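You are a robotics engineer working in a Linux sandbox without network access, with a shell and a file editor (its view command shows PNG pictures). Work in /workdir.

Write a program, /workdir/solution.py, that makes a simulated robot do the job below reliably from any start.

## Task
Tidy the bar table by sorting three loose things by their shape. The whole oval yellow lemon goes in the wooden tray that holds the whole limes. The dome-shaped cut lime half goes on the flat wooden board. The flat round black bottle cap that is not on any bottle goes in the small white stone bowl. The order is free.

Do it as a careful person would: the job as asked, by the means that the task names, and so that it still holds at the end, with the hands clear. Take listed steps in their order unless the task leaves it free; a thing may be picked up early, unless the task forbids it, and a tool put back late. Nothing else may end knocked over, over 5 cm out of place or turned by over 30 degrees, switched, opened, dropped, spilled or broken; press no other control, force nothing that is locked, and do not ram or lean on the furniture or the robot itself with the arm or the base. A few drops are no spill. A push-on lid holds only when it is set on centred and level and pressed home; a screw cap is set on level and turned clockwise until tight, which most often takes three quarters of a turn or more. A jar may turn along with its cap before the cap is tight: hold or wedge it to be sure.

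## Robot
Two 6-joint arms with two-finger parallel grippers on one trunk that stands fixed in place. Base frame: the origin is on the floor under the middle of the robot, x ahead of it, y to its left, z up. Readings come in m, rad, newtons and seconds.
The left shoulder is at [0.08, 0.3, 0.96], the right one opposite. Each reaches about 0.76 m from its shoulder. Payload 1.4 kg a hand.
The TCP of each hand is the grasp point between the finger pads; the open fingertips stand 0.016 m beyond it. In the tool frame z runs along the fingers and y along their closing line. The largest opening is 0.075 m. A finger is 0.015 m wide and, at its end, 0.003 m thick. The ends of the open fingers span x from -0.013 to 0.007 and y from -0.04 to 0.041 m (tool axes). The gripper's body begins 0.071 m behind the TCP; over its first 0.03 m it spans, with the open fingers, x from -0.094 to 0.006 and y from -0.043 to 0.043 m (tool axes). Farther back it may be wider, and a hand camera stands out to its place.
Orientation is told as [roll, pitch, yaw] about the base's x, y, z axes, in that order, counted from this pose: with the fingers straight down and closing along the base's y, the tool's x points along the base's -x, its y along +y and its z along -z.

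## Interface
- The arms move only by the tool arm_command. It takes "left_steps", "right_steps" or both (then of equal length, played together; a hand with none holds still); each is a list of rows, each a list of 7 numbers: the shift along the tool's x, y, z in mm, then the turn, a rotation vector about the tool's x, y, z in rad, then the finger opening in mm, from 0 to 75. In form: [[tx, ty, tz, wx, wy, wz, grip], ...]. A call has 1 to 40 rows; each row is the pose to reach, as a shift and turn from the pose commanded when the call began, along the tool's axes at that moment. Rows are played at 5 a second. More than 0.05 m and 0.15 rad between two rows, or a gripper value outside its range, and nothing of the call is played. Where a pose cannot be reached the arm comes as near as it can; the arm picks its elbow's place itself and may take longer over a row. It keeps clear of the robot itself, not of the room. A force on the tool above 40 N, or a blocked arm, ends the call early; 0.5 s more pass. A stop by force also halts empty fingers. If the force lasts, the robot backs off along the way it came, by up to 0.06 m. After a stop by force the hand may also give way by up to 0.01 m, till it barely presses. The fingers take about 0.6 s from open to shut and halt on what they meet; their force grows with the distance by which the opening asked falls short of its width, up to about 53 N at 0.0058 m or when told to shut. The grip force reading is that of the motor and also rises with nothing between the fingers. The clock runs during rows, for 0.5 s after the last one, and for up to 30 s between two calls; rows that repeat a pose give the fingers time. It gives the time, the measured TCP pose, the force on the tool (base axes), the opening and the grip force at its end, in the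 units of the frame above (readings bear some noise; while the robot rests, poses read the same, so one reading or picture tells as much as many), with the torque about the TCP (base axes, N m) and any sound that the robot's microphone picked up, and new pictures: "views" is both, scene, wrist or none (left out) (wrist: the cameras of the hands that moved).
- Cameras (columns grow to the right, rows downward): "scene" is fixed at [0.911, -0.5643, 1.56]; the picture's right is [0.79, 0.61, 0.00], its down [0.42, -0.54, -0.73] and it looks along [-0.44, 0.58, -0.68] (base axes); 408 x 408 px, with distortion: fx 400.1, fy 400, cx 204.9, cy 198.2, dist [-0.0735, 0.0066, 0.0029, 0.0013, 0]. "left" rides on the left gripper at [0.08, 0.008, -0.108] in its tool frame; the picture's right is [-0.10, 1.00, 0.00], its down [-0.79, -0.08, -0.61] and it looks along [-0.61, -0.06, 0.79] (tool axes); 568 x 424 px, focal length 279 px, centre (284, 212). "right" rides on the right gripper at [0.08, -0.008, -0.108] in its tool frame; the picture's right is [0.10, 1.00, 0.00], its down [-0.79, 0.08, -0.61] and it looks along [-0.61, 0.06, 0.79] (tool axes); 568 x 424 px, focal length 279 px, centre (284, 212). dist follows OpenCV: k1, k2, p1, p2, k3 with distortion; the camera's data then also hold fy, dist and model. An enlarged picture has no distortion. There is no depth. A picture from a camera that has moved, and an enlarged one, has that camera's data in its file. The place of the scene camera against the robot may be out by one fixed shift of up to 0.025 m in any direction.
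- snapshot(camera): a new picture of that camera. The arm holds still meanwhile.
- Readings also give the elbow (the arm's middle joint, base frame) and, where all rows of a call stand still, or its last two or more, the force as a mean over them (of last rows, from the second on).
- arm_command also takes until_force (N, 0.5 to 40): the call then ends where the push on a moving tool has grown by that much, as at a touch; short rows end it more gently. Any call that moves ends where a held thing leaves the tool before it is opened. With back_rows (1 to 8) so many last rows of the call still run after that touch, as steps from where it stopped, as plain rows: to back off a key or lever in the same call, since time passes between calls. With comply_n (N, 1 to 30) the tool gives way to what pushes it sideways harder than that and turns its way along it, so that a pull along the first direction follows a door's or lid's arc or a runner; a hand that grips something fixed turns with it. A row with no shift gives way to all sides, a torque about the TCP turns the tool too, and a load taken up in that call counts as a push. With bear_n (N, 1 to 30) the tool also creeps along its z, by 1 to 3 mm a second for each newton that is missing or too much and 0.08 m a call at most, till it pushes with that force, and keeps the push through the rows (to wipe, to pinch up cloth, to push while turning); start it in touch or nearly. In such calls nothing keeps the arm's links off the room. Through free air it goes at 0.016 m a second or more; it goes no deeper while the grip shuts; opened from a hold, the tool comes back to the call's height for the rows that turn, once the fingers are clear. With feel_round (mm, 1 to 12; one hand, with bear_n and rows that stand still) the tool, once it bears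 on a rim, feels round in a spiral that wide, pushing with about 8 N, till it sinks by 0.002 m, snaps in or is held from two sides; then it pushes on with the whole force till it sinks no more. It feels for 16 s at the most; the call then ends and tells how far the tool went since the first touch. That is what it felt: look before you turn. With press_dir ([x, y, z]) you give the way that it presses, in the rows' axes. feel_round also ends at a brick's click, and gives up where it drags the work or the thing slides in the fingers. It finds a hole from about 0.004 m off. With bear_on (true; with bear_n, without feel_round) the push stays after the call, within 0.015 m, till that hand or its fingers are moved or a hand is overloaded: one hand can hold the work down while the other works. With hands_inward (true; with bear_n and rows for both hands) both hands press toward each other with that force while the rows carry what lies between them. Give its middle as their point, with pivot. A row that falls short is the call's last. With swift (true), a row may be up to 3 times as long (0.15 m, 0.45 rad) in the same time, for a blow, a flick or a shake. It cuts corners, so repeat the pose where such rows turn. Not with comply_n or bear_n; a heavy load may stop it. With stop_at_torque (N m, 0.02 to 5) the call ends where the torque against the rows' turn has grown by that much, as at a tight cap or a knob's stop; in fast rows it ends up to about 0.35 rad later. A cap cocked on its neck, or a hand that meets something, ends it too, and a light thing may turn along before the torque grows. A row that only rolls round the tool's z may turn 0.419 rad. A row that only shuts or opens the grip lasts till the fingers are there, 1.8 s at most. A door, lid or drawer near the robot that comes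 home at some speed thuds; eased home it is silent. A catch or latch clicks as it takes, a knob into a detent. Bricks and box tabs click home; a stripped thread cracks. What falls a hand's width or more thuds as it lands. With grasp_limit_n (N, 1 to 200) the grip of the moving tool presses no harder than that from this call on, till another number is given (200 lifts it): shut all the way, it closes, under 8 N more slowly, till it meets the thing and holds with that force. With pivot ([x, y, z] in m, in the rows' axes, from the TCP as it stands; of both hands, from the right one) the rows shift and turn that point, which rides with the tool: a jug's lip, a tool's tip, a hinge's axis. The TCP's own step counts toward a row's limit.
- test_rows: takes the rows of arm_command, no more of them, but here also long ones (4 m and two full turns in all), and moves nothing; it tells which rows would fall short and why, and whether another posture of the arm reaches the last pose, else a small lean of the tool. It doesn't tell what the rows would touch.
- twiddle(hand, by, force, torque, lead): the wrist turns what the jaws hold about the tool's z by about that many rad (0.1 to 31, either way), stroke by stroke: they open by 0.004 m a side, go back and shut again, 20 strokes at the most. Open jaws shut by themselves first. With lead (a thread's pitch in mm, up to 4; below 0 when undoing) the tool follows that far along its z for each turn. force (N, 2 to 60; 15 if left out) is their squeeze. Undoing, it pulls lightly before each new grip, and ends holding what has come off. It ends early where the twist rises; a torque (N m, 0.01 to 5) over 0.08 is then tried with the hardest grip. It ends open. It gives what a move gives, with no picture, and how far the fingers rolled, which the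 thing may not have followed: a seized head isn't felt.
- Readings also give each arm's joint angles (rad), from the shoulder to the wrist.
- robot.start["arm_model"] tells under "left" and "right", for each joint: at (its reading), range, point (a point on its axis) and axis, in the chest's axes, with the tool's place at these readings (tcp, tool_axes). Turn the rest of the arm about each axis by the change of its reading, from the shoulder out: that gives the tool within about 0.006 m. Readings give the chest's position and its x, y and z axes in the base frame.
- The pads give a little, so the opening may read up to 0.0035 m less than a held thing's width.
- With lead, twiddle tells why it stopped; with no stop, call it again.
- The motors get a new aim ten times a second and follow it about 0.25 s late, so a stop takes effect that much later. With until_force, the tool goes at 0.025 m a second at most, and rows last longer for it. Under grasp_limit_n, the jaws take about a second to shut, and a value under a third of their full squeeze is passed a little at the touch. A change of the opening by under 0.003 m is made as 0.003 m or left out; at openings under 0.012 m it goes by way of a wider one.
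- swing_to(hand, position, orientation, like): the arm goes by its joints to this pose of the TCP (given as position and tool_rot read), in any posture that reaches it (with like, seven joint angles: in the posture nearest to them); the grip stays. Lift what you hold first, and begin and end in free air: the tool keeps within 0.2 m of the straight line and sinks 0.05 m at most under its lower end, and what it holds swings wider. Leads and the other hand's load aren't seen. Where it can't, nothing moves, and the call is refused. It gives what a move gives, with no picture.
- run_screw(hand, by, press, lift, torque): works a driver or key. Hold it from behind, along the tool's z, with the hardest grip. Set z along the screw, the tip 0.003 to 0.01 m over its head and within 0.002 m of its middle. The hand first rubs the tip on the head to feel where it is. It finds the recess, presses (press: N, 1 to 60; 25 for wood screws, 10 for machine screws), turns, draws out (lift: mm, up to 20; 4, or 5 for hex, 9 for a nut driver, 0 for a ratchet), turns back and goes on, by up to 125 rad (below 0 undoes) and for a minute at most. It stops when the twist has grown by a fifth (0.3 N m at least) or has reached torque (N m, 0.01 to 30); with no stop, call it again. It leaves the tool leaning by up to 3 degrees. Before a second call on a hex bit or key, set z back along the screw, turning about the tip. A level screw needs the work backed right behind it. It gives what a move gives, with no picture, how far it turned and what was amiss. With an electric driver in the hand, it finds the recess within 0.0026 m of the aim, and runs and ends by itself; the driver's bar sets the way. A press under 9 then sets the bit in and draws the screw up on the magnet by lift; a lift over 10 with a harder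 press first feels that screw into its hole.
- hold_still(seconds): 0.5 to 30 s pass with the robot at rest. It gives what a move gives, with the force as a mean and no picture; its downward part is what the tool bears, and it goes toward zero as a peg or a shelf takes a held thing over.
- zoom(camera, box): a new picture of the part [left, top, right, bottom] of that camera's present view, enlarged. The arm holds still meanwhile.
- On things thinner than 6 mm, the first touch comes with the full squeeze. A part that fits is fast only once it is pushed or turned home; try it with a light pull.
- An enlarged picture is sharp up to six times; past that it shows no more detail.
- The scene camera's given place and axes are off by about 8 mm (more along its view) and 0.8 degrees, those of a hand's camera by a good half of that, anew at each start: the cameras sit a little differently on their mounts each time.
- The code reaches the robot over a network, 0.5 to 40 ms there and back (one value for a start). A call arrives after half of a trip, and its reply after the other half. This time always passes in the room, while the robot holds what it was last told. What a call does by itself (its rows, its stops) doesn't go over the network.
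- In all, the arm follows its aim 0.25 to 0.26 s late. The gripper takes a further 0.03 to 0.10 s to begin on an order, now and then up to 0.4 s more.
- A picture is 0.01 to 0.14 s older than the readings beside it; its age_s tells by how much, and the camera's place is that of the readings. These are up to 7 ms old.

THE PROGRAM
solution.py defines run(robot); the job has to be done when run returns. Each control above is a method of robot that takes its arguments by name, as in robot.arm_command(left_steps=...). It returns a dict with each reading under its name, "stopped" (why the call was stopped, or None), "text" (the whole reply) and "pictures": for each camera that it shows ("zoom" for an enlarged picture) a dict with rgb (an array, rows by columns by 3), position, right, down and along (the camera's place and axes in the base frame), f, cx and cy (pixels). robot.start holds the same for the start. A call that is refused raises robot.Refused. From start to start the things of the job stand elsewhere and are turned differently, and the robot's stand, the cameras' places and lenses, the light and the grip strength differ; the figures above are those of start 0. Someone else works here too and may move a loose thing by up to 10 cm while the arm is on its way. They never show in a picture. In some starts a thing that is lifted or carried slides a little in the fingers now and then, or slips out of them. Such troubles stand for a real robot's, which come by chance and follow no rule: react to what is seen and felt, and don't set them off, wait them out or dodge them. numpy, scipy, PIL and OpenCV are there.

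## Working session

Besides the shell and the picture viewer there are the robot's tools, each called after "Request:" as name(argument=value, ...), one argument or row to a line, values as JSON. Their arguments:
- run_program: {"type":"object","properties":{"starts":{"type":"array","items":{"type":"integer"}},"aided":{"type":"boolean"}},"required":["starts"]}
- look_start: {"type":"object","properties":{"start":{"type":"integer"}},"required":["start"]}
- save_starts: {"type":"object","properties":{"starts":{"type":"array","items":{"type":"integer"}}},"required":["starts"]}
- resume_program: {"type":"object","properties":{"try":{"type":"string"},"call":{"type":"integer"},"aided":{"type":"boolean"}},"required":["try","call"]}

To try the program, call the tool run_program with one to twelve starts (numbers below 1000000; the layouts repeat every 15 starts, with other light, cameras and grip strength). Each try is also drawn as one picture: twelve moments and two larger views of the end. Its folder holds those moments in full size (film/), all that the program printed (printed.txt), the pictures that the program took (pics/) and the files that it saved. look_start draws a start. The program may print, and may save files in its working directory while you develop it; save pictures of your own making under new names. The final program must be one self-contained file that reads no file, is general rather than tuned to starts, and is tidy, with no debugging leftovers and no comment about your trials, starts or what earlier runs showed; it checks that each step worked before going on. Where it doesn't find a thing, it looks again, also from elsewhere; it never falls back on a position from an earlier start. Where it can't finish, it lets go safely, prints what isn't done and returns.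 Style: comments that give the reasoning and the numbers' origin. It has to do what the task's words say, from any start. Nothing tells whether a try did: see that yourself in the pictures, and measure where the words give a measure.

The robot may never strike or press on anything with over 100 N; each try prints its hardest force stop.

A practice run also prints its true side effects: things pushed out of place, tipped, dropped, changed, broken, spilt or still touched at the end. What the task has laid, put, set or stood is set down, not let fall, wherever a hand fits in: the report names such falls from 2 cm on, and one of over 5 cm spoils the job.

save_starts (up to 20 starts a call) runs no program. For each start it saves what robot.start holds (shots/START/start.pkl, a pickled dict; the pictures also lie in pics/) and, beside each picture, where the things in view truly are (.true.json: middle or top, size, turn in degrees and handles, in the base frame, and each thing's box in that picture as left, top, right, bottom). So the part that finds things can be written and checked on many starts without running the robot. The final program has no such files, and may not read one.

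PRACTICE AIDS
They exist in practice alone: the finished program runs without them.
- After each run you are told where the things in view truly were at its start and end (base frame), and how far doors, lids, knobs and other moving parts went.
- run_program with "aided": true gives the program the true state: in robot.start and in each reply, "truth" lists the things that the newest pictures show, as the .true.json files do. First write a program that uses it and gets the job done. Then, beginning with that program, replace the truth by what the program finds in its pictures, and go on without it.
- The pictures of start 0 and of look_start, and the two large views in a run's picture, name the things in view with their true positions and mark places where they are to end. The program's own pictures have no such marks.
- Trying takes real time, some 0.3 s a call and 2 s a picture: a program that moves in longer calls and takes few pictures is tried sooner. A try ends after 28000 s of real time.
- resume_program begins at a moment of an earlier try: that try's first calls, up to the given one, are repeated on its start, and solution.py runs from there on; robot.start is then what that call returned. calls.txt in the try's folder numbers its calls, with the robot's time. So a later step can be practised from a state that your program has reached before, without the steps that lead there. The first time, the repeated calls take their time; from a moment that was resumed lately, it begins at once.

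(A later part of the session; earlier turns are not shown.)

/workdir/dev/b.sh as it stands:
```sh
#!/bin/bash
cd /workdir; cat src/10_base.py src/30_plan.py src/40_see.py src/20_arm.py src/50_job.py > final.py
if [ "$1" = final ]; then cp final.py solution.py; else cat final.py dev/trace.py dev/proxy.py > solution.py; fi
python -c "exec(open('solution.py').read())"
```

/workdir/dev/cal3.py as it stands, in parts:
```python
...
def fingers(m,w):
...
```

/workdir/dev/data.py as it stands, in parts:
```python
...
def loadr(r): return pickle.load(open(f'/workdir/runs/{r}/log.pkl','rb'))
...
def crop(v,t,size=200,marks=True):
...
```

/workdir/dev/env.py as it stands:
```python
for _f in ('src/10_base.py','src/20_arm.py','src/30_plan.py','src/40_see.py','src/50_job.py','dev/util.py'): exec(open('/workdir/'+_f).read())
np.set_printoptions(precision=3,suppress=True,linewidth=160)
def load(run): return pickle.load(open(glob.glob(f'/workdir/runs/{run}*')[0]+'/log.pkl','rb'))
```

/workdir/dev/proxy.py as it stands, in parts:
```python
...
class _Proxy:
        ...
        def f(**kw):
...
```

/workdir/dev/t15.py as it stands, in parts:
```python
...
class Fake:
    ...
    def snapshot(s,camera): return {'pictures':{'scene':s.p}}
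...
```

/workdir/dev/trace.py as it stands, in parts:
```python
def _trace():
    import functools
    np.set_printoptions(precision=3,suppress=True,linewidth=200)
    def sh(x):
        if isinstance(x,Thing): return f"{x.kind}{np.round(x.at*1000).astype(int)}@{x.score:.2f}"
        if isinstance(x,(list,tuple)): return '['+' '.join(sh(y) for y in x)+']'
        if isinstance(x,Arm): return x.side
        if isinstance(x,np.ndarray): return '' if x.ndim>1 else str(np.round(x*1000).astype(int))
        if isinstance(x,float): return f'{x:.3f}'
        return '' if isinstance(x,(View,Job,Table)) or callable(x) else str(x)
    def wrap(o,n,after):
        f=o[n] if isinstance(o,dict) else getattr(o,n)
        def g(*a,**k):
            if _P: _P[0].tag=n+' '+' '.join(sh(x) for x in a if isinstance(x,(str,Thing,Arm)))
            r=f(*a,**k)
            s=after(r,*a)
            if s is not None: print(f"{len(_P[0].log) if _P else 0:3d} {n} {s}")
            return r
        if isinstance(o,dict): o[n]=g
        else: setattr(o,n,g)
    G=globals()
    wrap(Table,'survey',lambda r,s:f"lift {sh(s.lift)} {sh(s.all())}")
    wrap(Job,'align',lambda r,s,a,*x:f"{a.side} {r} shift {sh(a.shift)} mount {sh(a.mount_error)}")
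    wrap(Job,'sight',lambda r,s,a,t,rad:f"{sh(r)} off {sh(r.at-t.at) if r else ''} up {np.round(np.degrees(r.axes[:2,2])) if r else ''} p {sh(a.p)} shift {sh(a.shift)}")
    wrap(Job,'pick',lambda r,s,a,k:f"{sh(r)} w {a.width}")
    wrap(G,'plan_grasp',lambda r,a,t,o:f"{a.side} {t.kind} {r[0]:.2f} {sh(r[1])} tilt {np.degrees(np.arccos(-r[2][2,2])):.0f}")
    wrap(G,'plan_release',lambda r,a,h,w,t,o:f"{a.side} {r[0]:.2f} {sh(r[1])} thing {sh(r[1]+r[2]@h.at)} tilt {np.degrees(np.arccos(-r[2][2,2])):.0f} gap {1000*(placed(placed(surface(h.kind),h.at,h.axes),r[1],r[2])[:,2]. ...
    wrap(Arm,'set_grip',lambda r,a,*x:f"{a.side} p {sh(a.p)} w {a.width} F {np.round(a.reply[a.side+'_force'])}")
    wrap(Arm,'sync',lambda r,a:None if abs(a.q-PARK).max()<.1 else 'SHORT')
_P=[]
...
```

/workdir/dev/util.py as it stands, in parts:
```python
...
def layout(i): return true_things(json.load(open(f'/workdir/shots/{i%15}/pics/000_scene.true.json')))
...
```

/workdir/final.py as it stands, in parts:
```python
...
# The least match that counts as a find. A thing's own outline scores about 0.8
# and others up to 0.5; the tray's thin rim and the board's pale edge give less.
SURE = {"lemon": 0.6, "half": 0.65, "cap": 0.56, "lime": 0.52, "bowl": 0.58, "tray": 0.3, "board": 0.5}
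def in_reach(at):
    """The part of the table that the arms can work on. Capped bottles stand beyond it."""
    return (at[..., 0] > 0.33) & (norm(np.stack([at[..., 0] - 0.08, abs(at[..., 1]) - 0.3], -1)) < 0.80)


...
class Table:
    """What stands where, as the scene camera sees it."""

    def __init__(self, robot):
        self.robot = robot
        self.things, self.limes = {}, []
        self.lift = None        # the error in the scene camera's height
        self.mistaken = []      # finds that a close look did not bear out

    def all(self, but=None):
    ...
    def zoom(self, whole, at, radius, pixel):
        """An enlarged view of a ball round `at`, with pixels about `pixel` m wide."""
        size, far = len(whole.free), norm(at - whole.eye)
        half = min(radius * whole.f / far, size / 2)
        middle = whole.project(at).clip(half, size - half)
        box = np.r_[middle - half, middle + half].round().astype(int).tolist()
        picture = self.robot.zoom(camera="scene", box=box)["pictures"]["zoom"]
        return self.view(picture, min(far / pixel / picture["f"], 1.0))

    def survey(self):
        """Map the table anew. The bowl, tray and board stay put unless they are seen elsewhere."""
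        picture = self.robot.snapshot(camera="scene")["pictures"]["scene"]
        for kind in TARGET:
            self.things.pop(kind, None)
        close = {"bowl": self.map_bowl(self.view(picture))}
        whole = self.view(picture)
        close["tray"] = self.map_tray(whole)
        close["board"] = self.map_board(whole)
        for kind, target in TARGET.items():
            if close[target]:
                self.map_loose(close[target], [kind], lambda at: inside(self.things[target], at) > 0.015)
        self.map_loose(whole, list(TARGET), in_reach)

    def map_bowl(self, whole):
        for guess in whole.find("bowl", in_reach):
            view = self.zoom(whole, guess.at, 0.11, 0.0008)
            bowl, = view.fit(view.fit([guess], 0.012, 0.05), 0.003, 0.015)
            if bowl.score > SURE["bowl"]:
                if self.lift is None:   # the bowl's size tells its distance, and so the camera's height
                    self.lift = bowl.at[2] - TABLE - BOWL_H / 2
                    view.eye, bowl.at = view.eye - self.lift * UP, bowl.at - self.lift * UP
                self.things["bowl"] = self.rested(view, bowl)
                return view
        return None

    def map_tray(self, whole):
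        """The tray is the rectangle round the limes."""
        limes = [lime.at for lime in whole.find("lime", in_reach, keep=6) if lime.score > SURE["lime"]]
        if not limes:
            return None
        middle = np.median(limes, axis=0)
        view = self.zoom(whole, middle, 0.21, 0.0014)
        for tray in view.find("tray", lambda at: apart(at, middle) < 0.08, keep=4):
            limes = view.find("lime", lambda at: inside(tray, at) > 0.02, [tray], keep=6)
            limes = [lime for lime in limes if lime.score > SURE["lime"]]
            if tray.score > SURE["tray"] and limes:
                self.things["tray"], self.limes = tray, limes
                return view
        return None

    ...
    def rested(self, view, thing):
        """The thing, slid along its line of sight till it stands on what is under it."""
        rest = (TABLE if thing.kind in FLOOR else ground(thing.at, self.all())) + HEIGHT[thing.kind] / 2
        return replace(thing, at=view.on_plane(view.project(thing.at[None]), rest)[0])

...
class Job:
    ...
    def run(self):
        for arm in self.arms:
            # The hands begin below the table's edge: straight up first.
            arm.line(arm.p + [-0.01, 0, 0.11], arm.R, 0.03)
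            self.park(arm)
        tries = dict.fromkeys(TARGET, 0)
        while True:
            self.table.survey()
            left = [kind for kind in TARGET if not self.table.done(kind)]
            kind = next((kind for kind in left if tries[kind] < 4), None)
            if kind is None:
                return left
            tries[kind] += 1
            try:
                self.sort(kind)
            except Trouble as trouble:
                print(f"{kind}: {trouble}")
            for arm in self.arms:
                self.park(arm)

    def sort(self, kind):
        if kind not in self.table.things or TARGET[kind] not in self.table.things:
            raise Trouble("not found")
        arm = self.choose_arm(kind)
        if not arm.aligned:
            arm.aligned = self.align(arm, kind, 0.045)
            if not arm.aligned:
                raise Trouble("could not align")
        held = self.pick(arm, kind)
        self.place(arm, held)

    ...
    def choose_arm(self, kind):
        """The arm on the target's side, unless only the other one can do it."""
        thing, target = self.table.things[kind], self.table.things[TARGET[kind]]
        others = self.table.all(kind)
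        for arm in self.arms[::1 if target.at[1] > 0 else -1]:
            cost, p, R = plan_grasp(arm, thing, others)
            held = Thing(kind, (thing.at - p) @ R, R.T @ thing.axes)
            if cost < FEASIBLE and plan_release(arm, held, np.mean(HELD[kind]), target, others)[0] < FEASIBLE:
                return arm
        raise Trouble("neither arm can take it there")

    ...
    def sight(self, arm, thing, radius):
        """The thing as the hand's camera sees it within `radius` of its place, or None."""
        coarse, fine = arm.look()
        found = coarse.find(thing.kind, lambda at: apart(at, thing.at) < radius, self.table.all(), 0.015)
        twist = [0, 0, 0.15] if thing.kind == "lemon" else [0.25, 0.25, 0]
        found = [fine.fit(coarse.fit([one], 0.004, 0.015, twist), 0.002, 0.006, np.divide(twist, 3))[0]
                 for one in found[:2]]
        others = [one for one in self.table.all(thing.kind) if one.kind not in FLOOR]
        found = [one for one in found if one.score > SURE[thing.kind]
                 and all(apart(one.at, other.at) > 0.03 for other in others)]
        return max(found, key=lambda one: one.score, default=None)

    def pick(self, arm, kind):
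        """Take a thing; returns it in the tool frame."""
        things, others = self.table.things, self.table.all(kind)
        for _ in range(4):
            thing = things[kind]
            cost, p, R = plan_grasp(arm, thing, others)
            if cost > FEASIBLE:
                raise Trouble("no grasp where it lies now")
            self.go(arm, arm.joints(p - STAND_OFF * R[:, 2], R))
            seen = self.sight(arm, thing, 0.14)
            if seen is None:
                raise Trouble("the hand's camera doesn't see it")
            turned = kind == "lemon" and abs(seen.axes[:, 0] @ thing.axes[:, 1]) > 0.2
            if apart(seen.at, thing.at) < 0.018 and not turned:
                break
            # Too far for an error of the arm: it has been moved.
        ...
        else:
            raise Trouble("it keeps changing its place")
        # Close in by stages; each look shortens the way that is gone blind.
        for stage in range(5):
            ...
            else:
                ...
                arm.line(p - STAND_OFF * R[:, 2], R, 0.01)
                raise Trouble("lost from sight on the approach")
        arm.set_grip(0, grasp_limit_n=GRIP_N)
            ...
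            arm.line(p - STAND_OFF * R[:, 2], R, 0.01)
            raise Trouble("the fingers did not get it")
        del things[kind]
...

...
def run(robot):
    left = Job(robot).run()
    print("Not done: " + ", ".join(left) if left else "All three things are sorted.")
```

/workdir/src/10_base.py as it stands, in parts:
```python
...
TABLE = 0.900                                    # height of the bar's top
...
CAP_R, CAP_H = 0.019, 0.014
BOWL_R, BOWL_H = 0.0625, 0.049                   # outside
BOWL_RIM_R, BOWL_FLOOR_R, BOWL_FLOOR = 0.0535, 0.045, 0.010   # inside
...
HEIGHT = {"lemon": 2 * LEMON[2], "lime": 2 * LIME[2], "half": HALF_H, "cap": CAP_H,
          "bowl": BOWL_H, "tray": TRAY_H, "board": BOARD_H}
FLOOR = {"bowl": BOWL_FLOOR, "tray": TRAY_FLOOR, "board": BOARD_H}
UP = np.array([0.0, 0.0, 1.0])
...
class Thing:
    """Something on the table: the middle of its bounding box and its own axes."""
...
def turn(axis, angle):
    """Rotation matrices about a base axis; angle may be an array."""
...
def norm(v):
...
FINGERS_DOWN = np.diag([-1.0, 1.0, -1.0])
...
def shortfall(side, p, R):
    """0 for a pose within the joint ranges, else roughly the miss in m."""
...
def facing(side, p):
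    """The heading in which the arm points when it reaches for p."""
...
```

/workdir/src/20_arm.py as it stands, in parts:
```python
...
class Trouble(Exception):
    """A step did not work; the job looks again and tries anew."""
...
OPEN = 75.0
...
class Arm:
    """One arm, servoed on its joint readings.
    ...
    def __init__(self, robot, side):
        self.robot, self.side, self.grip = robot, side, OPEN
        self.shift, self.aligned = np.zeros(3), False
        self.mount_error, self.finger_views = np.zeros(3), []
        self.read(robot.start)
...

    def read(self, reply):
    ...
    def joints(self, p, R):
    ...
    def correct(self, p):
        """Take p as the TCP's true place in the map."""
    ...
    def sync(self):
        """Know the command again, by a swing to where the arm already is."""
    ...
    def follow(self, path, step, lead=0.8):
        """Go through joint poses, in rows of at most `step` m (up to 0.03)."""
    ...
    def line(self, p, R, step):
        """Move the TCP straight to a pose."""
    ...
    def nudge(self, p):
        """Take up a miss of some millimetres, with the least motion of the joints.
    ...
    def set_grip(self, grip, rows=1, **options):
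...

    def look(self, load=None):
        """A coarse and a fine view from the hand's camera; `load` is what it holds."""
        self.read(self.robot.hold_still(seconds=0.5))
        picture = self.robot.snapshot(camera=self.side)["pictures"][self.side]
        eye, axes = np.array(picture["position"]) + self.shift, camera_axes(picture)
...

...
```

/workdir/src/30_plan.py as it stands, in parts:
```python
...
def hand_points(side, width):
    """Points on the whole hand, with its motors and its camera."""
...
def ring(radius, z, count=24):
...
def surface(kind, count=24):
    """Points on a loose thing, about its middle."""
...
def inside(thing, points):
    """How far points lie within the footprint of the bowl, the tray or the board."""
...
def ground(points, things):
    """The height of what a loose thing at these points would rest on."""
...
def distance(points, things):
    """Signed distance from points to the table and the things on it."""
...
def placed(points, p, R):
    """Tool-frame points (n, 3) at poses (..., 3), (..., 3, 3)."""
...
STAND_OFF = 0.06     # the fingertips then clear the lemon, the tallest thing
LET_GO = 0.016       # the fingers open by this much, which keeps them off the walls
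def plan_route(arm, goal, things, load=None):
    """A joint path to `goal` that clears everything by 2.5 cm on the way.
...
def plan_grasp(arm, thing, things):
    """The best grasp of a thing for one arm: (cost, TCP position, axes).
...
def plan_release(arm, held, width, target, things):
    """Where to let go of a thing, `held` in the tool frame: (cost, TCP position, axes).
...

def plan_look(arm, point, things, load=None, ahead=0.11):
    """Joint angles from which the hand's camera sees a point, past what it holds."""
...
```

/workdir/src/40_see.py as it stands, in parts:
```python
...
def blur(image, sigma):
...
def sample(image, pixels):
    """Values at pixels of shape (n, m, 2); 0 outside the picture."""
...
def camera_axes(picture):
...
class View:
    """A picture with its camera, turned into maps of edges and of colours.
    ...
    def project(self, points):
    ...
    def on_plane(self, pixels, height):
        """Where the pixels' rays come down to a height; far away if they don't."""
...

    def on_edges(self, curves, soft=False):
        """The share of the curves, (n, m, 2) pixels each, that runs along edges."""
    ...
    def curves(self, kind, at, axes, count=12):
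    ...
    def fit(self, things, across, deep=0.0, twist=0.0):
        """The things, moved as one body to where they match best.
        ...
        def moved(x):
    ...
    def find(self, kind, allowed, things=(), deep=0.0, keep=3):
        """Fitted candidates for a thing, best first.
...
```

View /workdir/dev/v.png

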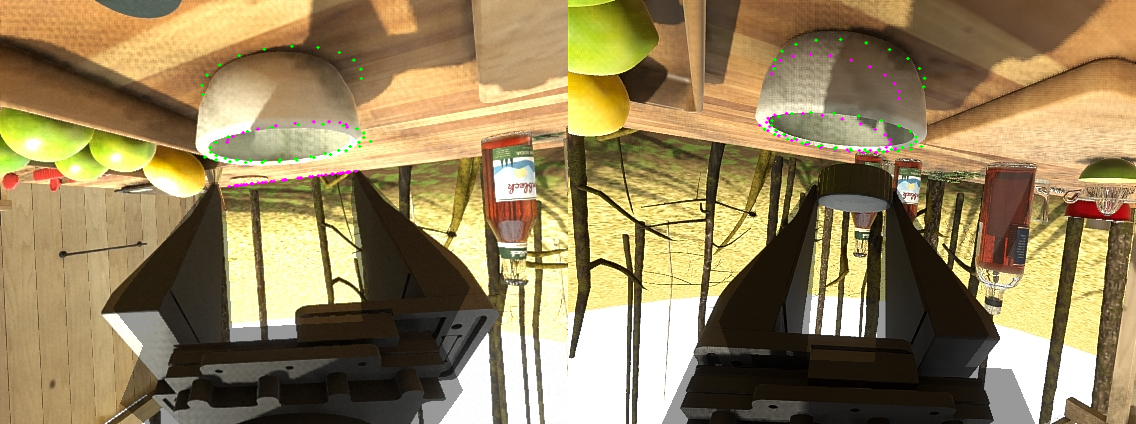

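```bash
cd /workdir && cat dev/t15.py && cat > dev/r3.py <<'EOF'
exec(open('/workdir/dev/data.py').read())
class A(Arm):
    def __init__(s,side): s.side=side;s.shift=np.zeros(3);s.width=0.075
for i in range(15):
    T=layout(i);d={t.kind:t for t in T};limes=[t for t in T if t.kind=='lime']
    m=np.mean([l.at for l in limes],0);arm=A('left' if m[1]>0 else 'right')
    points=hand_points(arm.side,0.075)
    tilt,away=[g.ravel() for g in np.mgrid[0:1.25:0.05,0.09:0.3:0.015]]
    R=turn('z',facing(arm.side,m))@turn('y',-tilt)@FINGERS_DOWN
    out=[]
    for off in (0.025,0.05):
        p=m-off*R[...,0]-away[:,None]*R[...,2]
        good=(arm.shortfall(p,R)==0)&(distance(placed(points,p,R),T).min(-1)>0.05)
        k=np.where(good,tilt+2.5*away,9).argmin();eye=p[k]+R[k]@[0.08,0,-0.108]
        out.append(f"{good.any()} tilt {tilt[k]:.2f} away {away[k]:.2f} el {np.degrees(np.arctan2(eye[2]-m[2],norm((eye-m)[:2]))):.0f}")
    print(i,' '.join(f"{k}{np.round(d[k].at[:2]*100).astype(int)}" for k in ('lemon','tray','half','board','cap','bowl')),'limes',np.round(m[:2]*100),out)
EOF
python dev/r3.py
```

```text
# survey offline: zooms are emulated from the recorded tiles
exec(open('/workdir/dev/data.py').read())
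class Fake:
    def __init__(s,L,tag):
        s.p=pic([d for n,t,kw,d in L if n=='snapshot' and t==tag][0]);s.T=[pic(d) for n,t,kw,d in L if n=='zoom' and t==tag];s.n=0
    def snapshot(s,camera): return {'pictures':{'scene':s.p}}
    def zoom(s,camera,box):
        s.n+=1;k=408/(box[2]-box[0]);p={x:s.p[x] for x in('position','right','down','along')}
        p.update(f=s.p['f']*k,cx=(s.p['cx']-box[0])*k,cy=(s.p['cy']-box[1])*k)
        u,v=np.meshgrid((np.arange(408)+.5-p['cx'])/p['f'],(np.arange(408)+.5-p['cy'])/p['f']);acc=0;w=0
        for t in s.T:
            U,V=(u*t['f']+t['cx']-.5).astype('f'),(v*t['f']+t['cy']-.5).astype('f');m=np.clip(np.minimum(np.minimum(U,407-U),np.minimum(V,407-V)),1e-3,30)[...,None]
            acc=acc+m*cv2.remap(t['rgb'],U,V,cv2.INTER_CUBIC,borderMode=cv2.BORDER_REPLICATE);w=w+m
        p['rgb']=(acc/w).astype(np.uint8);return {'pictures':{'zoom':p}}
C={r:(R,t) for r,R,t in pickle.load(open('dev/cams.pkl','rb'))}
for r in C:
    L=loadr(r);W=true_things(L[0][3]['truth']);T=Table(None)
    for tag in('survey','end'):
        t0=time.time();T.robot=Fake(L,tag);T.survey();R,t=C[r];out=[]
        for f in T.all():
            at=R.T@(f.at+(T.lift or 0)*UP-t);e=min((apart(at,w.at) for w in W if w.kind==f.kind))
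            out.append(f"{f.kind[:2]}{f.score*100:.0f}"+(f"/{e*1000:.0f}" if tag=='survey' else '+' if f.kind in TARGET and T.done(f.kind) else ''))
        print(r[9:],f"lift {((T.lift or 0)-(R@[.6,0,.91]+t)[2]+.91)*1000:.0f}",*out,f'z{T.robot.n} {time.time()-t0:.1f}s')
0 lemon[ 51 -20] tray[ 70 -18] half[50  0] board[67 28] cap[59  0] bowl[72  0] limes [ 66. -18.] ['True tilt 0.70 away 0.10 el 35', 'True tilt 0.80 away 0.09 el 36']
1 lemon[46 -4] tray[ 65 -13] half[44 18] board[64 31] cap[54  6] bowl[67  5] limes [ 62. -13.] ['True tilt 0.65 away 0.10 el 38', 'True tilt 0.70 away 0.09 el 41']
2 lemon[50 -7] tray[ 57 -22] half[49 13] board[71 20] cap[59  0] bowl[74  1] limes [ 61. -22.] ['True tilt 0.55 away 0.10 el 44', 'True tilt 0.65 away 0.09 el 44']
3 lemon[ 46 -13] tray[ 65 -13] half[46  4] board[56 36] cap[54  6] bowl[69  4] limes [ 62. -13.] ['True tilt 0.65 away 0.10 el 38', 'True tilt 0.70 away 0.09 el 41']
4 lemon[ 51 -16] tray[ 70 -18] half[50 11] board[71 20] cap[59  0] bowl[75  0] limes [ 66. -18.] ['True tilt 0.70 away 0.10 el 35', 'True tilt 0.80 away 0.09 el 36']
5 lemon[46 -6] tray[ 56 -29] half[46  9] board[65 23] cap[54 -4] bowl[70 -3] limes [ 52. -28.] ['True tilt 0.35 away 0.09 el 54', 'True tilt 0.40 away 0.09 el 58']
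6 lemon[47 -4] tray[ 65 -13] half[45 13] board[57 31] cap[54  6] bowl[74  6] limes [ 62. -13.] ['True tilt 0.65 away 0.10 el 38', 'True tilt 0.70 away 0.09 el 41']
7 lemon[49 -8] tray[ 61 -26] half[49 14] board[70 22] cap[59  0] bowl[70  2] limes [ 58. -25.] ['True tilt 0.45 away 0.09 el 49', 'True tilt 0.55 away 0.09 el 50']
8 lemon[ 44 -23] tray[ 65 -23] half[46 -8] board[59 24] cap[54 -4] bowl[71 -4] limes [ 62. -23.] ['True tilt 0.60 away 0.10 el 41', 'True tilt 0.65 away 0.09 el 44']
9 lemon[49 -2] tray[ 70 -18] half[50  9] board[72 26] cap[59  0] bowl[76  0] limes [ 66. -18.] ['True tilt 0.70 away 0.10 el 35', 'True tilt 0.80 away 0.09 el 36']
10 lemon[ 41 -26] tray[ 64 -26] half[ 38 -10] board[54 17] cap[ 49 -10] bowl[63 -7] limes [ 61. -26.] ['True tilt 0.55 away 0.10 el 44', 'True tilt 0.65 away 0.09 el 44']
11 lemon[ 45 -18] tray[ 65 -18] half[43  4] board[62 28] cap[54  0] bowl[70  0] limes [ 62. -18.] ['True tilt 0.60 away 0.10 el 41', 'True tilt 0.65 away 0.10 el 45']
12 lemon[ 42 -27] tray[ 60 -28] half[40 -7] board[58 10] cap[ 49 -10] bowl[ 76 -10] limes [ 56. -28.] ['True tilt 0.45 away 0.09 el 49', 'True tilt 0.50 away 0.09 el 53']
13 lemon[ 41 -20] tray[ 60 -18] half[40 15] board[67 22] cap[49  0] bowl[68  0] limes [ 56. -18.] ['True tilt 0.50 away 0.09 el 46', 'True tilt 0.55 away 0.09 el 50']
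14 lemon[ 47 -11] tray[ 65 -13] half[46  9] board[60 32] cap[54  6] bowl[73  5] limes [ 62. -13.] ['True tilt 0.65 away 0.10 el 38', 'True tilt 0.70 away 0.09 el 41']
```

```bash
cd /workdir && python - <<'EOF'
import re
s=open('src/30_plan.py').read()
i=s.index('def plan_look')
s=s[:i]+'''def plan_look(arm, point, things, nearest=0.1):
    """Joint angles for a steep, close look at a point, a little to the near side of the fingers."""
    tilt, away = (grid.ravel() for grid in np.mgrid[0:1.25:0.05, nearest:0.4:0.015])
    R = turn("z", facing(arm.side, point)) @ turn("y", -tilt) @ FINGERS_DOWN
    p = point - 0.04 * R[..., 0] - away[:, None] * R[..., 2]
    room = distance(placed(hand_points(arm.side, 0.075), p, R), things).min(-1)
    good = (arm.shortfall(p, R) == 0) & (room > 0.045)      # the map may still be 35 mm off
    if not good.any():
        raise Trouble(f"the {arm.side} arm has no pose to look from")
    return arm.joints(p, R)[np.where(good, tilt + 2.5 * away, np.inf).argmin()]


'''
open('src/30_plan.py','w').write(s)

s=open('src/20_arm.py').read()
s=s.replace("self.shift, self.aligned = np.zeros(3), False\n        self.mount_error, self.finger_views = np.zeros(3), []",
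"self.shift, self.mount_error, self.finger_views = np.zeros(3), np.zeros(3), []")
s=s.replace('''    def look(self, load=None):
        """A coarse and a fine view from the hand's camera; `load` is what it holds."""
        self.read(self.robot.hold_still(seconds=0.5))
''','''    def settle(self):
        """Fresh readings, once the soft joints have come to rest."""
        self.read(self.robot.hold_still(seconds=0.5))

    def look(self, load=None):
        """A coarse and a fine view from the hand's camera; `load` is what it holds."""
        self.settle()
''')
open('src/20_arm.py','w').write(s)

s=open('src/40_see.py').read()
s=s.replace('''    def on_edges(self, curves''','''    def shows(self, thing):
        """The share of a thing's outline that is in the picture and not covered."""
        return sample(self.free, np.concatenate(self.curves(thing.kind, thing.at[None], thing.axes[None]), 1)).mean()

    def on_edges(self, curves''')
open('src/40_see.py','w').write(s)
EOF
cat > src/50_job.py <<'EOF'
# ---------------------------------------------------------------------------
# The map of the table
# ---------------------------------------------------------------------------
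TARGET = {"lemon": "tray", "half": "board", "cap": "bowl"}
# The least match that counts as a find. A thing's own outline scores about 0.8
# and others up to 0.5; the tray's thin rim and the board's pale edge give less.
SURE = {"lemon": 0.6, "half": 0.65, "cap": 0.56, "lime": 0.52, "bowl": 0.58, "tray": 0.3, "board": 0.5}


def in_reach(at):
    """The part of the table that the arms can work on. Capped bottles stand beyond it."""
    return (at[..., 0] > 0.33) & (np.hypot(at[..., 0] - 0.08, abs(at[..., 1]) - 0.3) < 0.80)


def apart(a, b):
    return norm((a - b)[..., :2])


class Table:
    """What stands where, as the scene camera sees it."""

    def __init__(self, robot):
        self.robot = robot
        self.things, self.limes = {}, []
        self.lift = None        # the error in the scene camera's height
        self.empty_bowl = None  # the brightness of its inside before the cap went in
        self.mistaken = []      # finds that a close look did not bear out

    def all(self, but=None):
        return [thing for kind, thing in self.things.items() if kind != but] + self.limes

    def view(self, picture, scale=1.0):
        eye = np.array(picture["position"]) - (self.lift or 0.0) * UP
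        return View(picture, eye, camera_axes(picture), scale)

    def zoom(self, whole, at, radius, pixel):
        """An enlarged view of a ball round `at`, with pixels about `pixel` m wide."""
        size, far = len(whole.free), norm(at - whole.eye)
        half = min(radius * whole.f / far, size / 2)
        middle = whole.project(at).clip(half, size - half)
        box = np.r_[middle - half, middle + half].round().astype(int).tolist()
        picture = self.robot.zoom(camera="scene", box=box)["pictures"]["zoom"]
        return self.view(picture, min(far / pixel / picture["f"], 1.0))

    def survey(self):
        """Map the table anew. The bowl, tray and board stay put unless they are seen elsewhere."""
        picture = self.robot.snapshot(camera="scene")["pictures"]["scene"]
        for kind in TARGET:
            self.things.pop(kind, None)
        self.map_bowl(self.view(picture))
        whole = self.view(picture)
        self.map_tray(whole)
        self.map_board(whole)
        self.map_loose(whole, list(TARGET), in_reach)

    def map_bowl(self, whole):
        for guess in whole.find("bowl", in_reach):
            view = self.zoom(whole, guess.at, 0.11, 0.0008)
            bowl, = view.fit(view.fit([guess], 0.012, 0.05), 0.003, 0.015)
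            if bowl.score > SURE["bowl"]:
                if self.lift is None:   # the bowl's size tells its distance, and so the camera's height
                    self.lift = bowl.at[2] - TABLE - BOWL_H / 2
                    view.eye, bowl.at = view.eye - self.lift * UP, bowl.at - self.lift * UP
                self.things["bowl"] = self.rested(view, bowl)
                self.map_bowls_inside(view)
                return

    def map_bowls_inside(self, view):
        """The rim may hide half of the cap, so it is told by the change that it makes."""
        bowl = self.things["bowl"]
        mouth = np.vstack([ring(r, BOWL_H / 2, int(r * 3000)) for r in np.arange(0.002, 0.048, 0.002)])
        light = np.log(sample(blur(view.rgb[..., 1] + 12.0, 1.5), view.project(bowl.at + mouth)[None])[0])
        if self.empty_bowl is None:
            self.empty_bowl = light
        # The whole cap would fill a fifth of the mouth.
        self.changed = np.mean(abs(light - self.empty_bowl) > 0.4)
        if self.changed > 0.04:
            self.things["cap"] = Thing("cap", np.r_[bowl.at[:2], TABLE + BOWL_FLOOR + CAP_H / 2], np.eye(3))

    def map_tray(self, whole):
        """The tray is the rectangle round the limes."""
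        limes = np.array([lime.at for lime in whole.find("lime", in_reach, keep=6) if lime.score > SURE["lime"]])
        if not len(limes):
            return
        middle = np.median(limes, axis=0)
        view = self.zoom(whole, middle, 0.21, 0.0014)
        for tray in view.find("tray", lambda at: apart(at, middle) < 0.08, keep=4):
            if tray.score > SURE["tray"] and np.mean(inside(tray, limes) > 0.02) >= 0.5:
                self.things["tray"], self.limes = tray, []
                self.map_loose(view, ["lemon", "lime"], lambda at: inside(tray, at) > 0.015)
                return

    def map_board(self, whole):
        others = [thing for thing in self.all("board") if thing.kind in FLOOR]

        def allowed(at):    # it lies wholly on the table, beside the bowl and the tray
            return in_reach(at) & (at[:, 0] > 0.44) & np.all([inside(one, at) < -0.08 for one in others], axis=0)

        for guess in whole.find("board", allowed, keep=4):
            view = self.zoom(whole, guess.at, 0.21, 0.0014)
            board, = view.fit([guess], 0.015, 0.015, [0, 0, 0.06])
            if board.score > SURE["board"]:
                board = self.things["board"] = self.rested(view, board)
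                self.map_loose(view, ["half"], lambda at: inside(board, at) > 0.015)
                return

    def map_loose(self, view, kinds, allowed, deep=0.0):
        """Add things to the map. Where two kinds fit one place, the better match has it."""
        found = [thing for kind in kinds
                 for thing in view.find(kind, allowed, self.all(), deep, 6 if kind == "lime" else 3)]
        taken = [thing for thing in self.all() if thing.kind not in FLOOR]
        for thing in sorted(found, key=lambda thing: -thing.score):
            thing = self.rested(view, thing)
            others = taken + [one for one in self.mistaken if one.kind == thing.kind]
            if thing.score > SURE[thing.kind] and all(apart(one.at, thing.at) > 0.025 for one in others):
                taken.append(thing)
                if thing.kind == "lime":
                    self.limes.append(thing)
                else:
                    self.things.setdefault(thing.kind, thing)

    def rested(self, view, thing):
        """The thing, slid along its line of sight till it stands on what is under it."""
        rest = (TABLE if thing.kind in FLOOR else ground(thing.at, self.all())) + HEIGHT[thing.kind] / 2
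        return replace(thing, at=view.on_plane(view.project(thing.at[None]), rest)[0])

    def done(self, kind):
        thing, target = self.things.get(kind), self.things.get(TARGET[kind])
        return bool(thing and target and inside(target, thing.at) > 0.02)


# ---------------------------------------------------------------------------
# The job
# ---------------------------------------------------------------------------
PARK = np.array([-1.2, -0.1, 1.85, 1.3, np.pi / 2, 0.0])    # swung aside, out of the scene camera's way
GRIP_N = 15         # ample for a 0.1 kg lemon, and well short of crushing the thin cap
# The opening when the fingers hold a thing across its middle; the pads give by up to 3.5 mm.
HELD = {"lemon": (0.048, 0.066), "half": (0.046, 0.061), "cap": (0.033, 0.041)}
FEASIBLE = 1.0      # a plan's cost; this much means a clash or a miss of about 1 cm


class Job:
    def __init__(self, robot):
        self.robot, self.table = robot, Table(robot)
        self.arms = [Arm(robot, side) for side in ("left", "right")]
        self.aligned = False

    def run(self):
        for arm in self.arms:
            # The hands begin below the table's edge: straight up first.
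            arm.line(arm.p + [-0.01, 0, 0.11], arm.R, 0.03)
            self.park(arm)
        tries = dict.fromkeys(TARGET, 0)
        while True:
            self.table.survey()
            left = [kind for kind in TARGET if not self.table.done(kind)]
            kind = next((kind for kind in left if tries[kind] < 4), None)
            if kind is None:
                return left
            tries[kind] += 1
            try:
                self.sort(kind)
            except Trouble as trouble:
                print(f"{kind}: {trouble}")
            for arm in self.arms:
                self.park(arm)

    def sort(self, kind):
        if kind not in self.table.things or TARGET[kind] not in self.table.things:
            raise Trouble("not found")
        arm = self.choose_arm(kind)
        if not self.aligned:
            self.align_both(arm)
        held = self.pick(arm, kind)
        self.place(arm, held)

    def go(self, arm, goal, step=0.03, load=None):
        arm.follow(plan_route(arm, goal, self.table.all(), load), step)

    def park(self, arm):
        if abs(arm.q - PARK).max() > 0.1:
            arm.grip = OPEN
            self.go(arm, PARK)
            arm.sync()

    def choose_arm(self, kind):
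        """The arm on the target's side, unless only the other one can do it."""
        thing, target = self.table.things[kind], self.table.things[TARGET[kind]]
        others = self.table.all(kind)
        for arm in self.arms[::1 if target.at[1] > 0 else -1]:
            cost, p, R = plan_grasp(arm, thing, others)
            held = Thing(kind, (thing.at - p) @ R, R.T @ thing.axes)
            if cost < FEASIBLE and plan_release(arm, held, np.mean(HELD[kind]), target, others)[0] < FEASIBLE:
                return arm
        raise Trouble("neither arm can take it there")

    def align_both(self, arm):
        """Take out the scene camera's offset, by a look at the limes."""
        limes = self.table.limes
        self.go(arm, plan_look(arm, np.mean([lime.at for lime in limes], axis=0), self.table.all()))
        self.aligned = self.align(arm, limes, 0.045)
        if not self.aligned:
            raise Trouble("could not align")
        for other in self.arms:
            other.correct(other.p + arm.shift - other.shift)

    def align(self, arm, marks, doubt, load=None):
        """Tie the arm's readings to the map by the marks that its camera sees."""
        coarse, fine = arm.look(load)
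        marks = [mark for mark in marks if coarse.shows(mark) > 0.5]
        if not marks:
            return False
        seen = fine.fit(coarse.fit(marks, doubt, doubt, 0.08), 0.004, 0.008, 0.04)
        self.last = seen
        if np.mean([one.score for one in seen]) < 0.45:
            return False
        if load is None:
            arm.correct(marks[0].at + marks[0].axes @ seen[0].axes.T @ (arm.p - seen[0].at))
        return True

    def sight(self, arm, thing, radius):
        """The thing as the hand's camera sees it within `radius` of its place, or None."""
        coarse, fine = arm.look()
        found = coarse.find(thing.kind, lambda at: apart(at, thing.at) < radius, self.table.all(), 0.015)
        twist = [0, 0, 0.15] if thing.kind == "lemon" else [0.25, 0.25, 0]
        found = [fine.fit(coarse.fit([one], 0.004, 0.015, twist), 0.002, 0.006, np.divide(twist, 3))[0]
                 for one in found[:2]]
        others = [one for one in self.table.all(thing.kind) if one.kind not in FLOOR]
        found = [one for one in found if one.score > SURE[thing.kind]
                 and all(apart(one.at, other.at) > 0.03 for other in others)]
        return max(found, key=lambda one: one.score, default=None)

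    def pick(self, arm, kind):
        """Take a thing; returns it in the tool frame."""
        things, others = self.table.things, self.table.all(kind)
        for _ in range(4):
            thing = things[kind]
            cost, p, R = plan_grasp(arm, thing, others)
            if cost > FEASIBLE:
                raise Trouble("no grasp where it lies now")
            self.go(arm, arm.joints(p - STAND_OFF * R[:, 2], R))
            seen = self.sight(arm, thing, 0.14)
            if seen is None:
                raise Trouble("the hand's camera doesn't see it")
            turned = kind == "lemon" and abs(seen.axes[:, 0] @ thing.axes[:, 1]) > 0.2
            if apart(seen.at, thing.at) < 0.022 and not turned:
                break
            # Too far for an error of the arm: it has been moved.
            at = np.r_[seen.at[:2], ground(seen.at, others) + HEIGHT[kind] / 2]
            things[kind] = replace(thing, at=at, axes=seen.axes if kind == "lemon" else thing.axes)
        else:
            raise Trouble("it keeps changing its place")
        # Close in by stages; each look shortens the way that is gone blind.
        for stage in range(5):
            arm.correct(arm.p + thing.at - seen.at)
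            if stage < 2:
                arm.line(p - (0.025, 0)[stage] * R[:, 2], R, (0.01, 0.006)[stage])
            elif norm(arm.p - p) > 0.0035 and stage < 4:
                arm.nudge(p)
            else:
                break
            seen = self.sight(arm, thing, 0.02)
            if seen is None:
                arm.line(p - STAND_OFF * R[:, 2], R, 0.01)
                raise Trouble("lost from sight on the approach")
        arm.set_grip(0, grasp_limit_n=GRIP_N)
        if not HELD[kind][0] < arm.width < HELD[kind][1]:
            arm.set_grip(OPEN, 4)
            arm.line(p - STAND_OFF * R[:, 2], R, 0.01)
            raise Trouble("the fingers did not get it")
        del things[kind]
        axes = seen.axes if kind == "lemon" else thing.axes
        # Closing centres it between the pads.
        return Thing(kind, (thing.at - arm.p) @ arm.R * [1, 0, 1], arm.R.T @ axes)

    def place(self, arm, held):
        kind, things = held.kind, self.table.all()
        target = self.table.things[TARGET[kind]]
        load = placed(surface(kind, 12), held.at, held.axes)
        cost, p, R = plan_release(arm, held, arm.width, target, things)
        path = plan_route(arm, arm.joints(p, R), things, load)
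        arm.follow(path[:-1], 0.015)
        self.align(arm, [target] + self.table.limes * (kind == "lemon"), 0.02, load)
        arm.follow(path[-1:], 0.006)
        arm.settle()
        if norm(arm.p - p) > 0.004:
            arm.nudge(p)
        arm.set_grip(min((arm.width + LET_GO) * 1000, OPEN), 4)
        self.table.things[kind] = Thing(kind, arm.p + arm.R @ held.at, arm.R @ held.axes)
        arm.line(arm.p - 0.04 * arm.R[:, 2], arm.R, 0.008)


def run(robot):
    left = Job(robot).run()
    print("Not done: " + ", ".join(left) if left else "All three things are sorted.")


EOF
python - <<'EOF'
s=open('/workdir/dev/trace.py').read()
s=s.replace('''f"lift {sh(s.lift)} {sh(s.all())}")''','''f"lift {sh(s.lift)} changed {getattr(s,'changed',0):.3f} {sh(s.all())}")''')
s=s.replace('''mount {sh(a.mount_error)}")''','''mount {sh(a.mount_error)} {sh(getattr(s,'last',''))}")''')
s=s.replace('''            r=f(*a,**k)
''','''            r=f(*a,**k)
            if _P and n in('align','pick','plan_release'):
                arm=[x for x in a if isinstance(x,Arm)][0]
                _P[0].log[-1][3].setdefault('dbg',[]).append(dict(n=n,side=arm.side,shift=arm.shift.copy(),mount=arm.mount_error.copy(),
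                    map=[(t.kind,t.at,t.axes) for t in a[0].table.all()] if n!='plan_release' else None,
                    r=(r.kind,r.at,r.axes) if n=='pick' else r))
''')
open('/workdir/dev/trace.py','w').write(s)
EOF
dev/b.sh && python dev/t15.py
```

```text
4 lift 3 bo94/2 tr54/1 bo101/2 ha103/2 le84/6 ca83/2 li95/1 li89/1 li85/2 li76/2 z3 2.5s
4 lift 3 bo94 tr53 bo102 le92+ ha107+ ca83 li96 li87 li85 li76 z3 2.5s
1 lift 7 bo97/4 tr53/8 bo110/4 ha97/5 le92/2 ca85/5 li100/4 li94/4 li93/5 li93/4 z3 2.7s
1 lift 7 bo102 tr52 bo108 ca0+ le98+ ha89+ li101 li99 li98 li95 z3 2.7s
10 lift 10 bo93/6 tr55/6 bo121/4 ha108/5 le92/4 ca81/6 li92/4 li91/5 li89/4 li82/5 z3 2.6s
10 lift 10 bo97 tr54 bo115 ca0+ le98+ ha113+ li92 li90 li89 li85 z3 2.6s
11 lift 4 bo87/6 tr61/3 bo86/6 ha109/1 le90/5 ca76/4 li88/1 li85/0 li81/2 li80/2 z3 2.5s
11 lift 4 bo88 tr52 bo85 ca0+ le89+ ha92+ li87 li85 li81 li80 z3 2.3s
12 lift 7 bo88/3 tr68/2 bo122/5 ha108/3 le94/5 ca82/3 li95/2 li90/4 li88/4 li85/3 z3 2.5s
12 lift 7 bo89 tr67 bo121 ca0+ le97+ ha81+ li95 li90 li88 li86 z3 2.5s
13 lift 1 bo98/1 tr50/2 bo85/1 ha97/1 le81/7 ca78/3 li88/1 li81/0 li75/1 li66/1 z3 2.2s
13 lift 1 bo99 tr51 bo87 ca0+ le82+ ha97+ li89 li80 li75 li66 z3 2.3s
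14 lift 2 bo89/4 tr57/1 bo108/5 ha113/1 le94/4 ca82/2 li97/1 li94/2 li89/1 li89/0 z3 2.0s
14 lift 2 bo90 tr43 bo109 le98+ ha98+ ca58 li94 li93 li89 li88 z3 2.4s
2 lift 2 bo93/5 tr60/5 bo95/7 le92/2 ha92/5 ca83/3 li91/1 li90/2 li88/1 li83/1 z3 2.4s
2 lift 2 bo93 tr61 bo96 le92+ ha85+ ca83 li91 li91 li91 li88 z3 2.4s
3 lift 2 bo95/2 tr50/1 bo113/3 ha102/2 le91/5 ca81/2 li99/2 li90/2 li89/2 li77/2 z3 2.7s
3 lift 2 bo97 tr52 bo114 le96+ ha91+ ca60 li99 li86 li86 li71 z3 2.5s
5 lift -3 bo92/3 tr56/8 bo104/2 ha95/5 le91/9 ca81/5 li100/7 li98/5 li97/6 li92/5 z3 2.4s
5 lift -3 bo95 tr55 bo101 ca0+ le102+ ha88+ li100 li100 li98 li89 z3 2.7s
6 lift 5 bo95/7 tr45/3 bo110/5 ha107/4 le89/1 ca80/4 li91/1 li89/1 li86/2 li81/3 z3 2.9s
6 lift 5 bo94 tr45 bo110 le94+ ha107+ ca66 li91 li88 li86 li82 z3 2.7s
7 lift 4 bo89/4 tr54/2 bo82/9 ha103/4 le96/1 ca82/2 li97/1 li97/1 li96/2 li93/1 z3 2.0s
7 lift 4 bo93 tr51 bo79 ca0+ le91+ ha82+ li97 li97 li96 li94 z3 2.4s
8 lift -4 bo83/3 tr64/7 bo89/3 ha112/3 le98/4 ca82/2 li96/2 li92/2 li92/2 li91/1 z3 2.3s
8 lift -4 bo85 tr52 bo85 ca0+ le88+ ha81+ li96 li92 li92 li91 z3 2.3s
9 lift 8 bo88/10 tr49/6 bo72/11 ha98/8 le96/9 ca72/9 li95/9 li92/8 li91/9 li85/9 z3 2.1s
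9 lift 8 bo89 tr43 bo72 le99+ ha72+ ca71 li92 li92 li90 li85 z3 2.0s
```

```bash
cd /workdir && sed -e '/^for r in C:/,$d' dev/t15.py > dev/fake.py && cat > dev/r4.py <<'EOF'
exec(open('/workdir/dev/fake.py').read())
ims=[]
for r in C:
    L=loadr(r);T=Table(None)
    last=None
    for n,tag,kw,d in L:
        for t in d.get('truth') or []:
            if t['name']=='whiskey cap': last=t
    for tag in('survey','end'):
        T.robot=Fake(L,tag);p=T.robot.p;T.map_bowl(T.view(p))
    v=T.zoom(T.view(p),T.things['bowl'].at,0.11,0.0008)
    print(r,f'{T.changed:.3f}',last['centre'],last['tilt'],layout(int(r.split('start')[1]))[5].at)
    ims.append(crop(v,T.things['bowl'],160,False))
cv2.imwrite('dev/v.png',np.vstack([np.hstack(ims[:7]),np.hstack(ims[7:14])]))
EOF
python dev/r4.py
```

```text
009_start4 0.000 [0.591, 0.008, 0.907] 0 [0.746 0.003 0.925]
010_start1 0.143 [0.694, 0.043, 0.919] 0 [0.67  0.05  0.925]
011_start10 0.175 [0.649, -0.059, 0.919] 0 [ 0.629 -0.068  0.925]
011_start11 0.250 [0.708, -0.007, 0.919] 0 [0.698 0.001 0.925]
011_start12 0.204 [0.769, -0.108, 0.919] 0 [ 0.755 -0.105  0.925]
011_start13 0.204 [0.692, -0.003, 0.919] 0 [0.676 0.003 0.925]
011_start14 0.000 [0.541, 0.049, 0.933] 3 [0.729 0.051 0.925]
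011_start2 0.000 [0.59, 0.006, 0.907] 0 [0.735 0.011 0.925]
011_start3 0.037 [0.71, 0.029, 0.919] 0 [0.692 0.04  0.925]
011_start5 0.197 [0.72, -0.022, 0.919] 0 [ 0.702 -0.033  0.925]
011_start6 0.000 [0.506, 0.065, 0.907] 180 [0.743 0.065 0.925]
011_start7 0.225 [0.711, 0.015, 0.919] 0 [0.696 0.017 0.925]
011_start8 0.218 [0.729, -0.034, 0.919] 0 [ 0.714 -0.045  0.925]
011_start9 0.000 [0.59, 0.006, 0.907] 0 [ 0.755 -0.002  0.925]
```

View /workdir/dev/v.png

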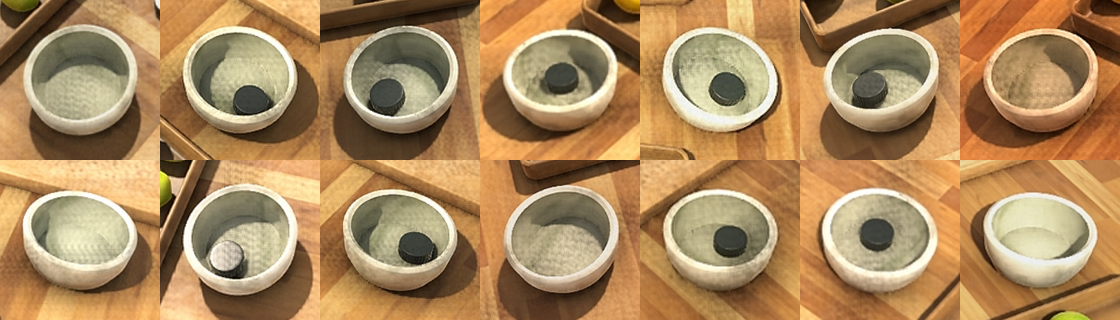

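```bash
cd /workdir && sed -i 's/self.empty_bowl) > 0.4)/self.empty_bowl) > 0.3)/; s/self.changed > 0.04/self.changed > 0.02/' src/50_job.py && dev/b.sh && python dev/r4.py | cut -c1-22 | tr '\n' ' '
```

```text
009_start4 0.000 [0.59 010_start1 0.146 [0.69 011_start10 0.184 [0.6 011_start11 0.276 [0.7 011_start12 0.215 [0.7 011_start13 0.211 [0.6 011_start14 0.000 [0.5 011_start2 0.000 [0.59 011_start3 0.050 [0.71 011_start5 0.210 [0.72 011_start6 0.000 [0.50 011_start7 0.257 [0.71 011_start8 0.236 [0.72 011_start9 0.000 [0.59 
```

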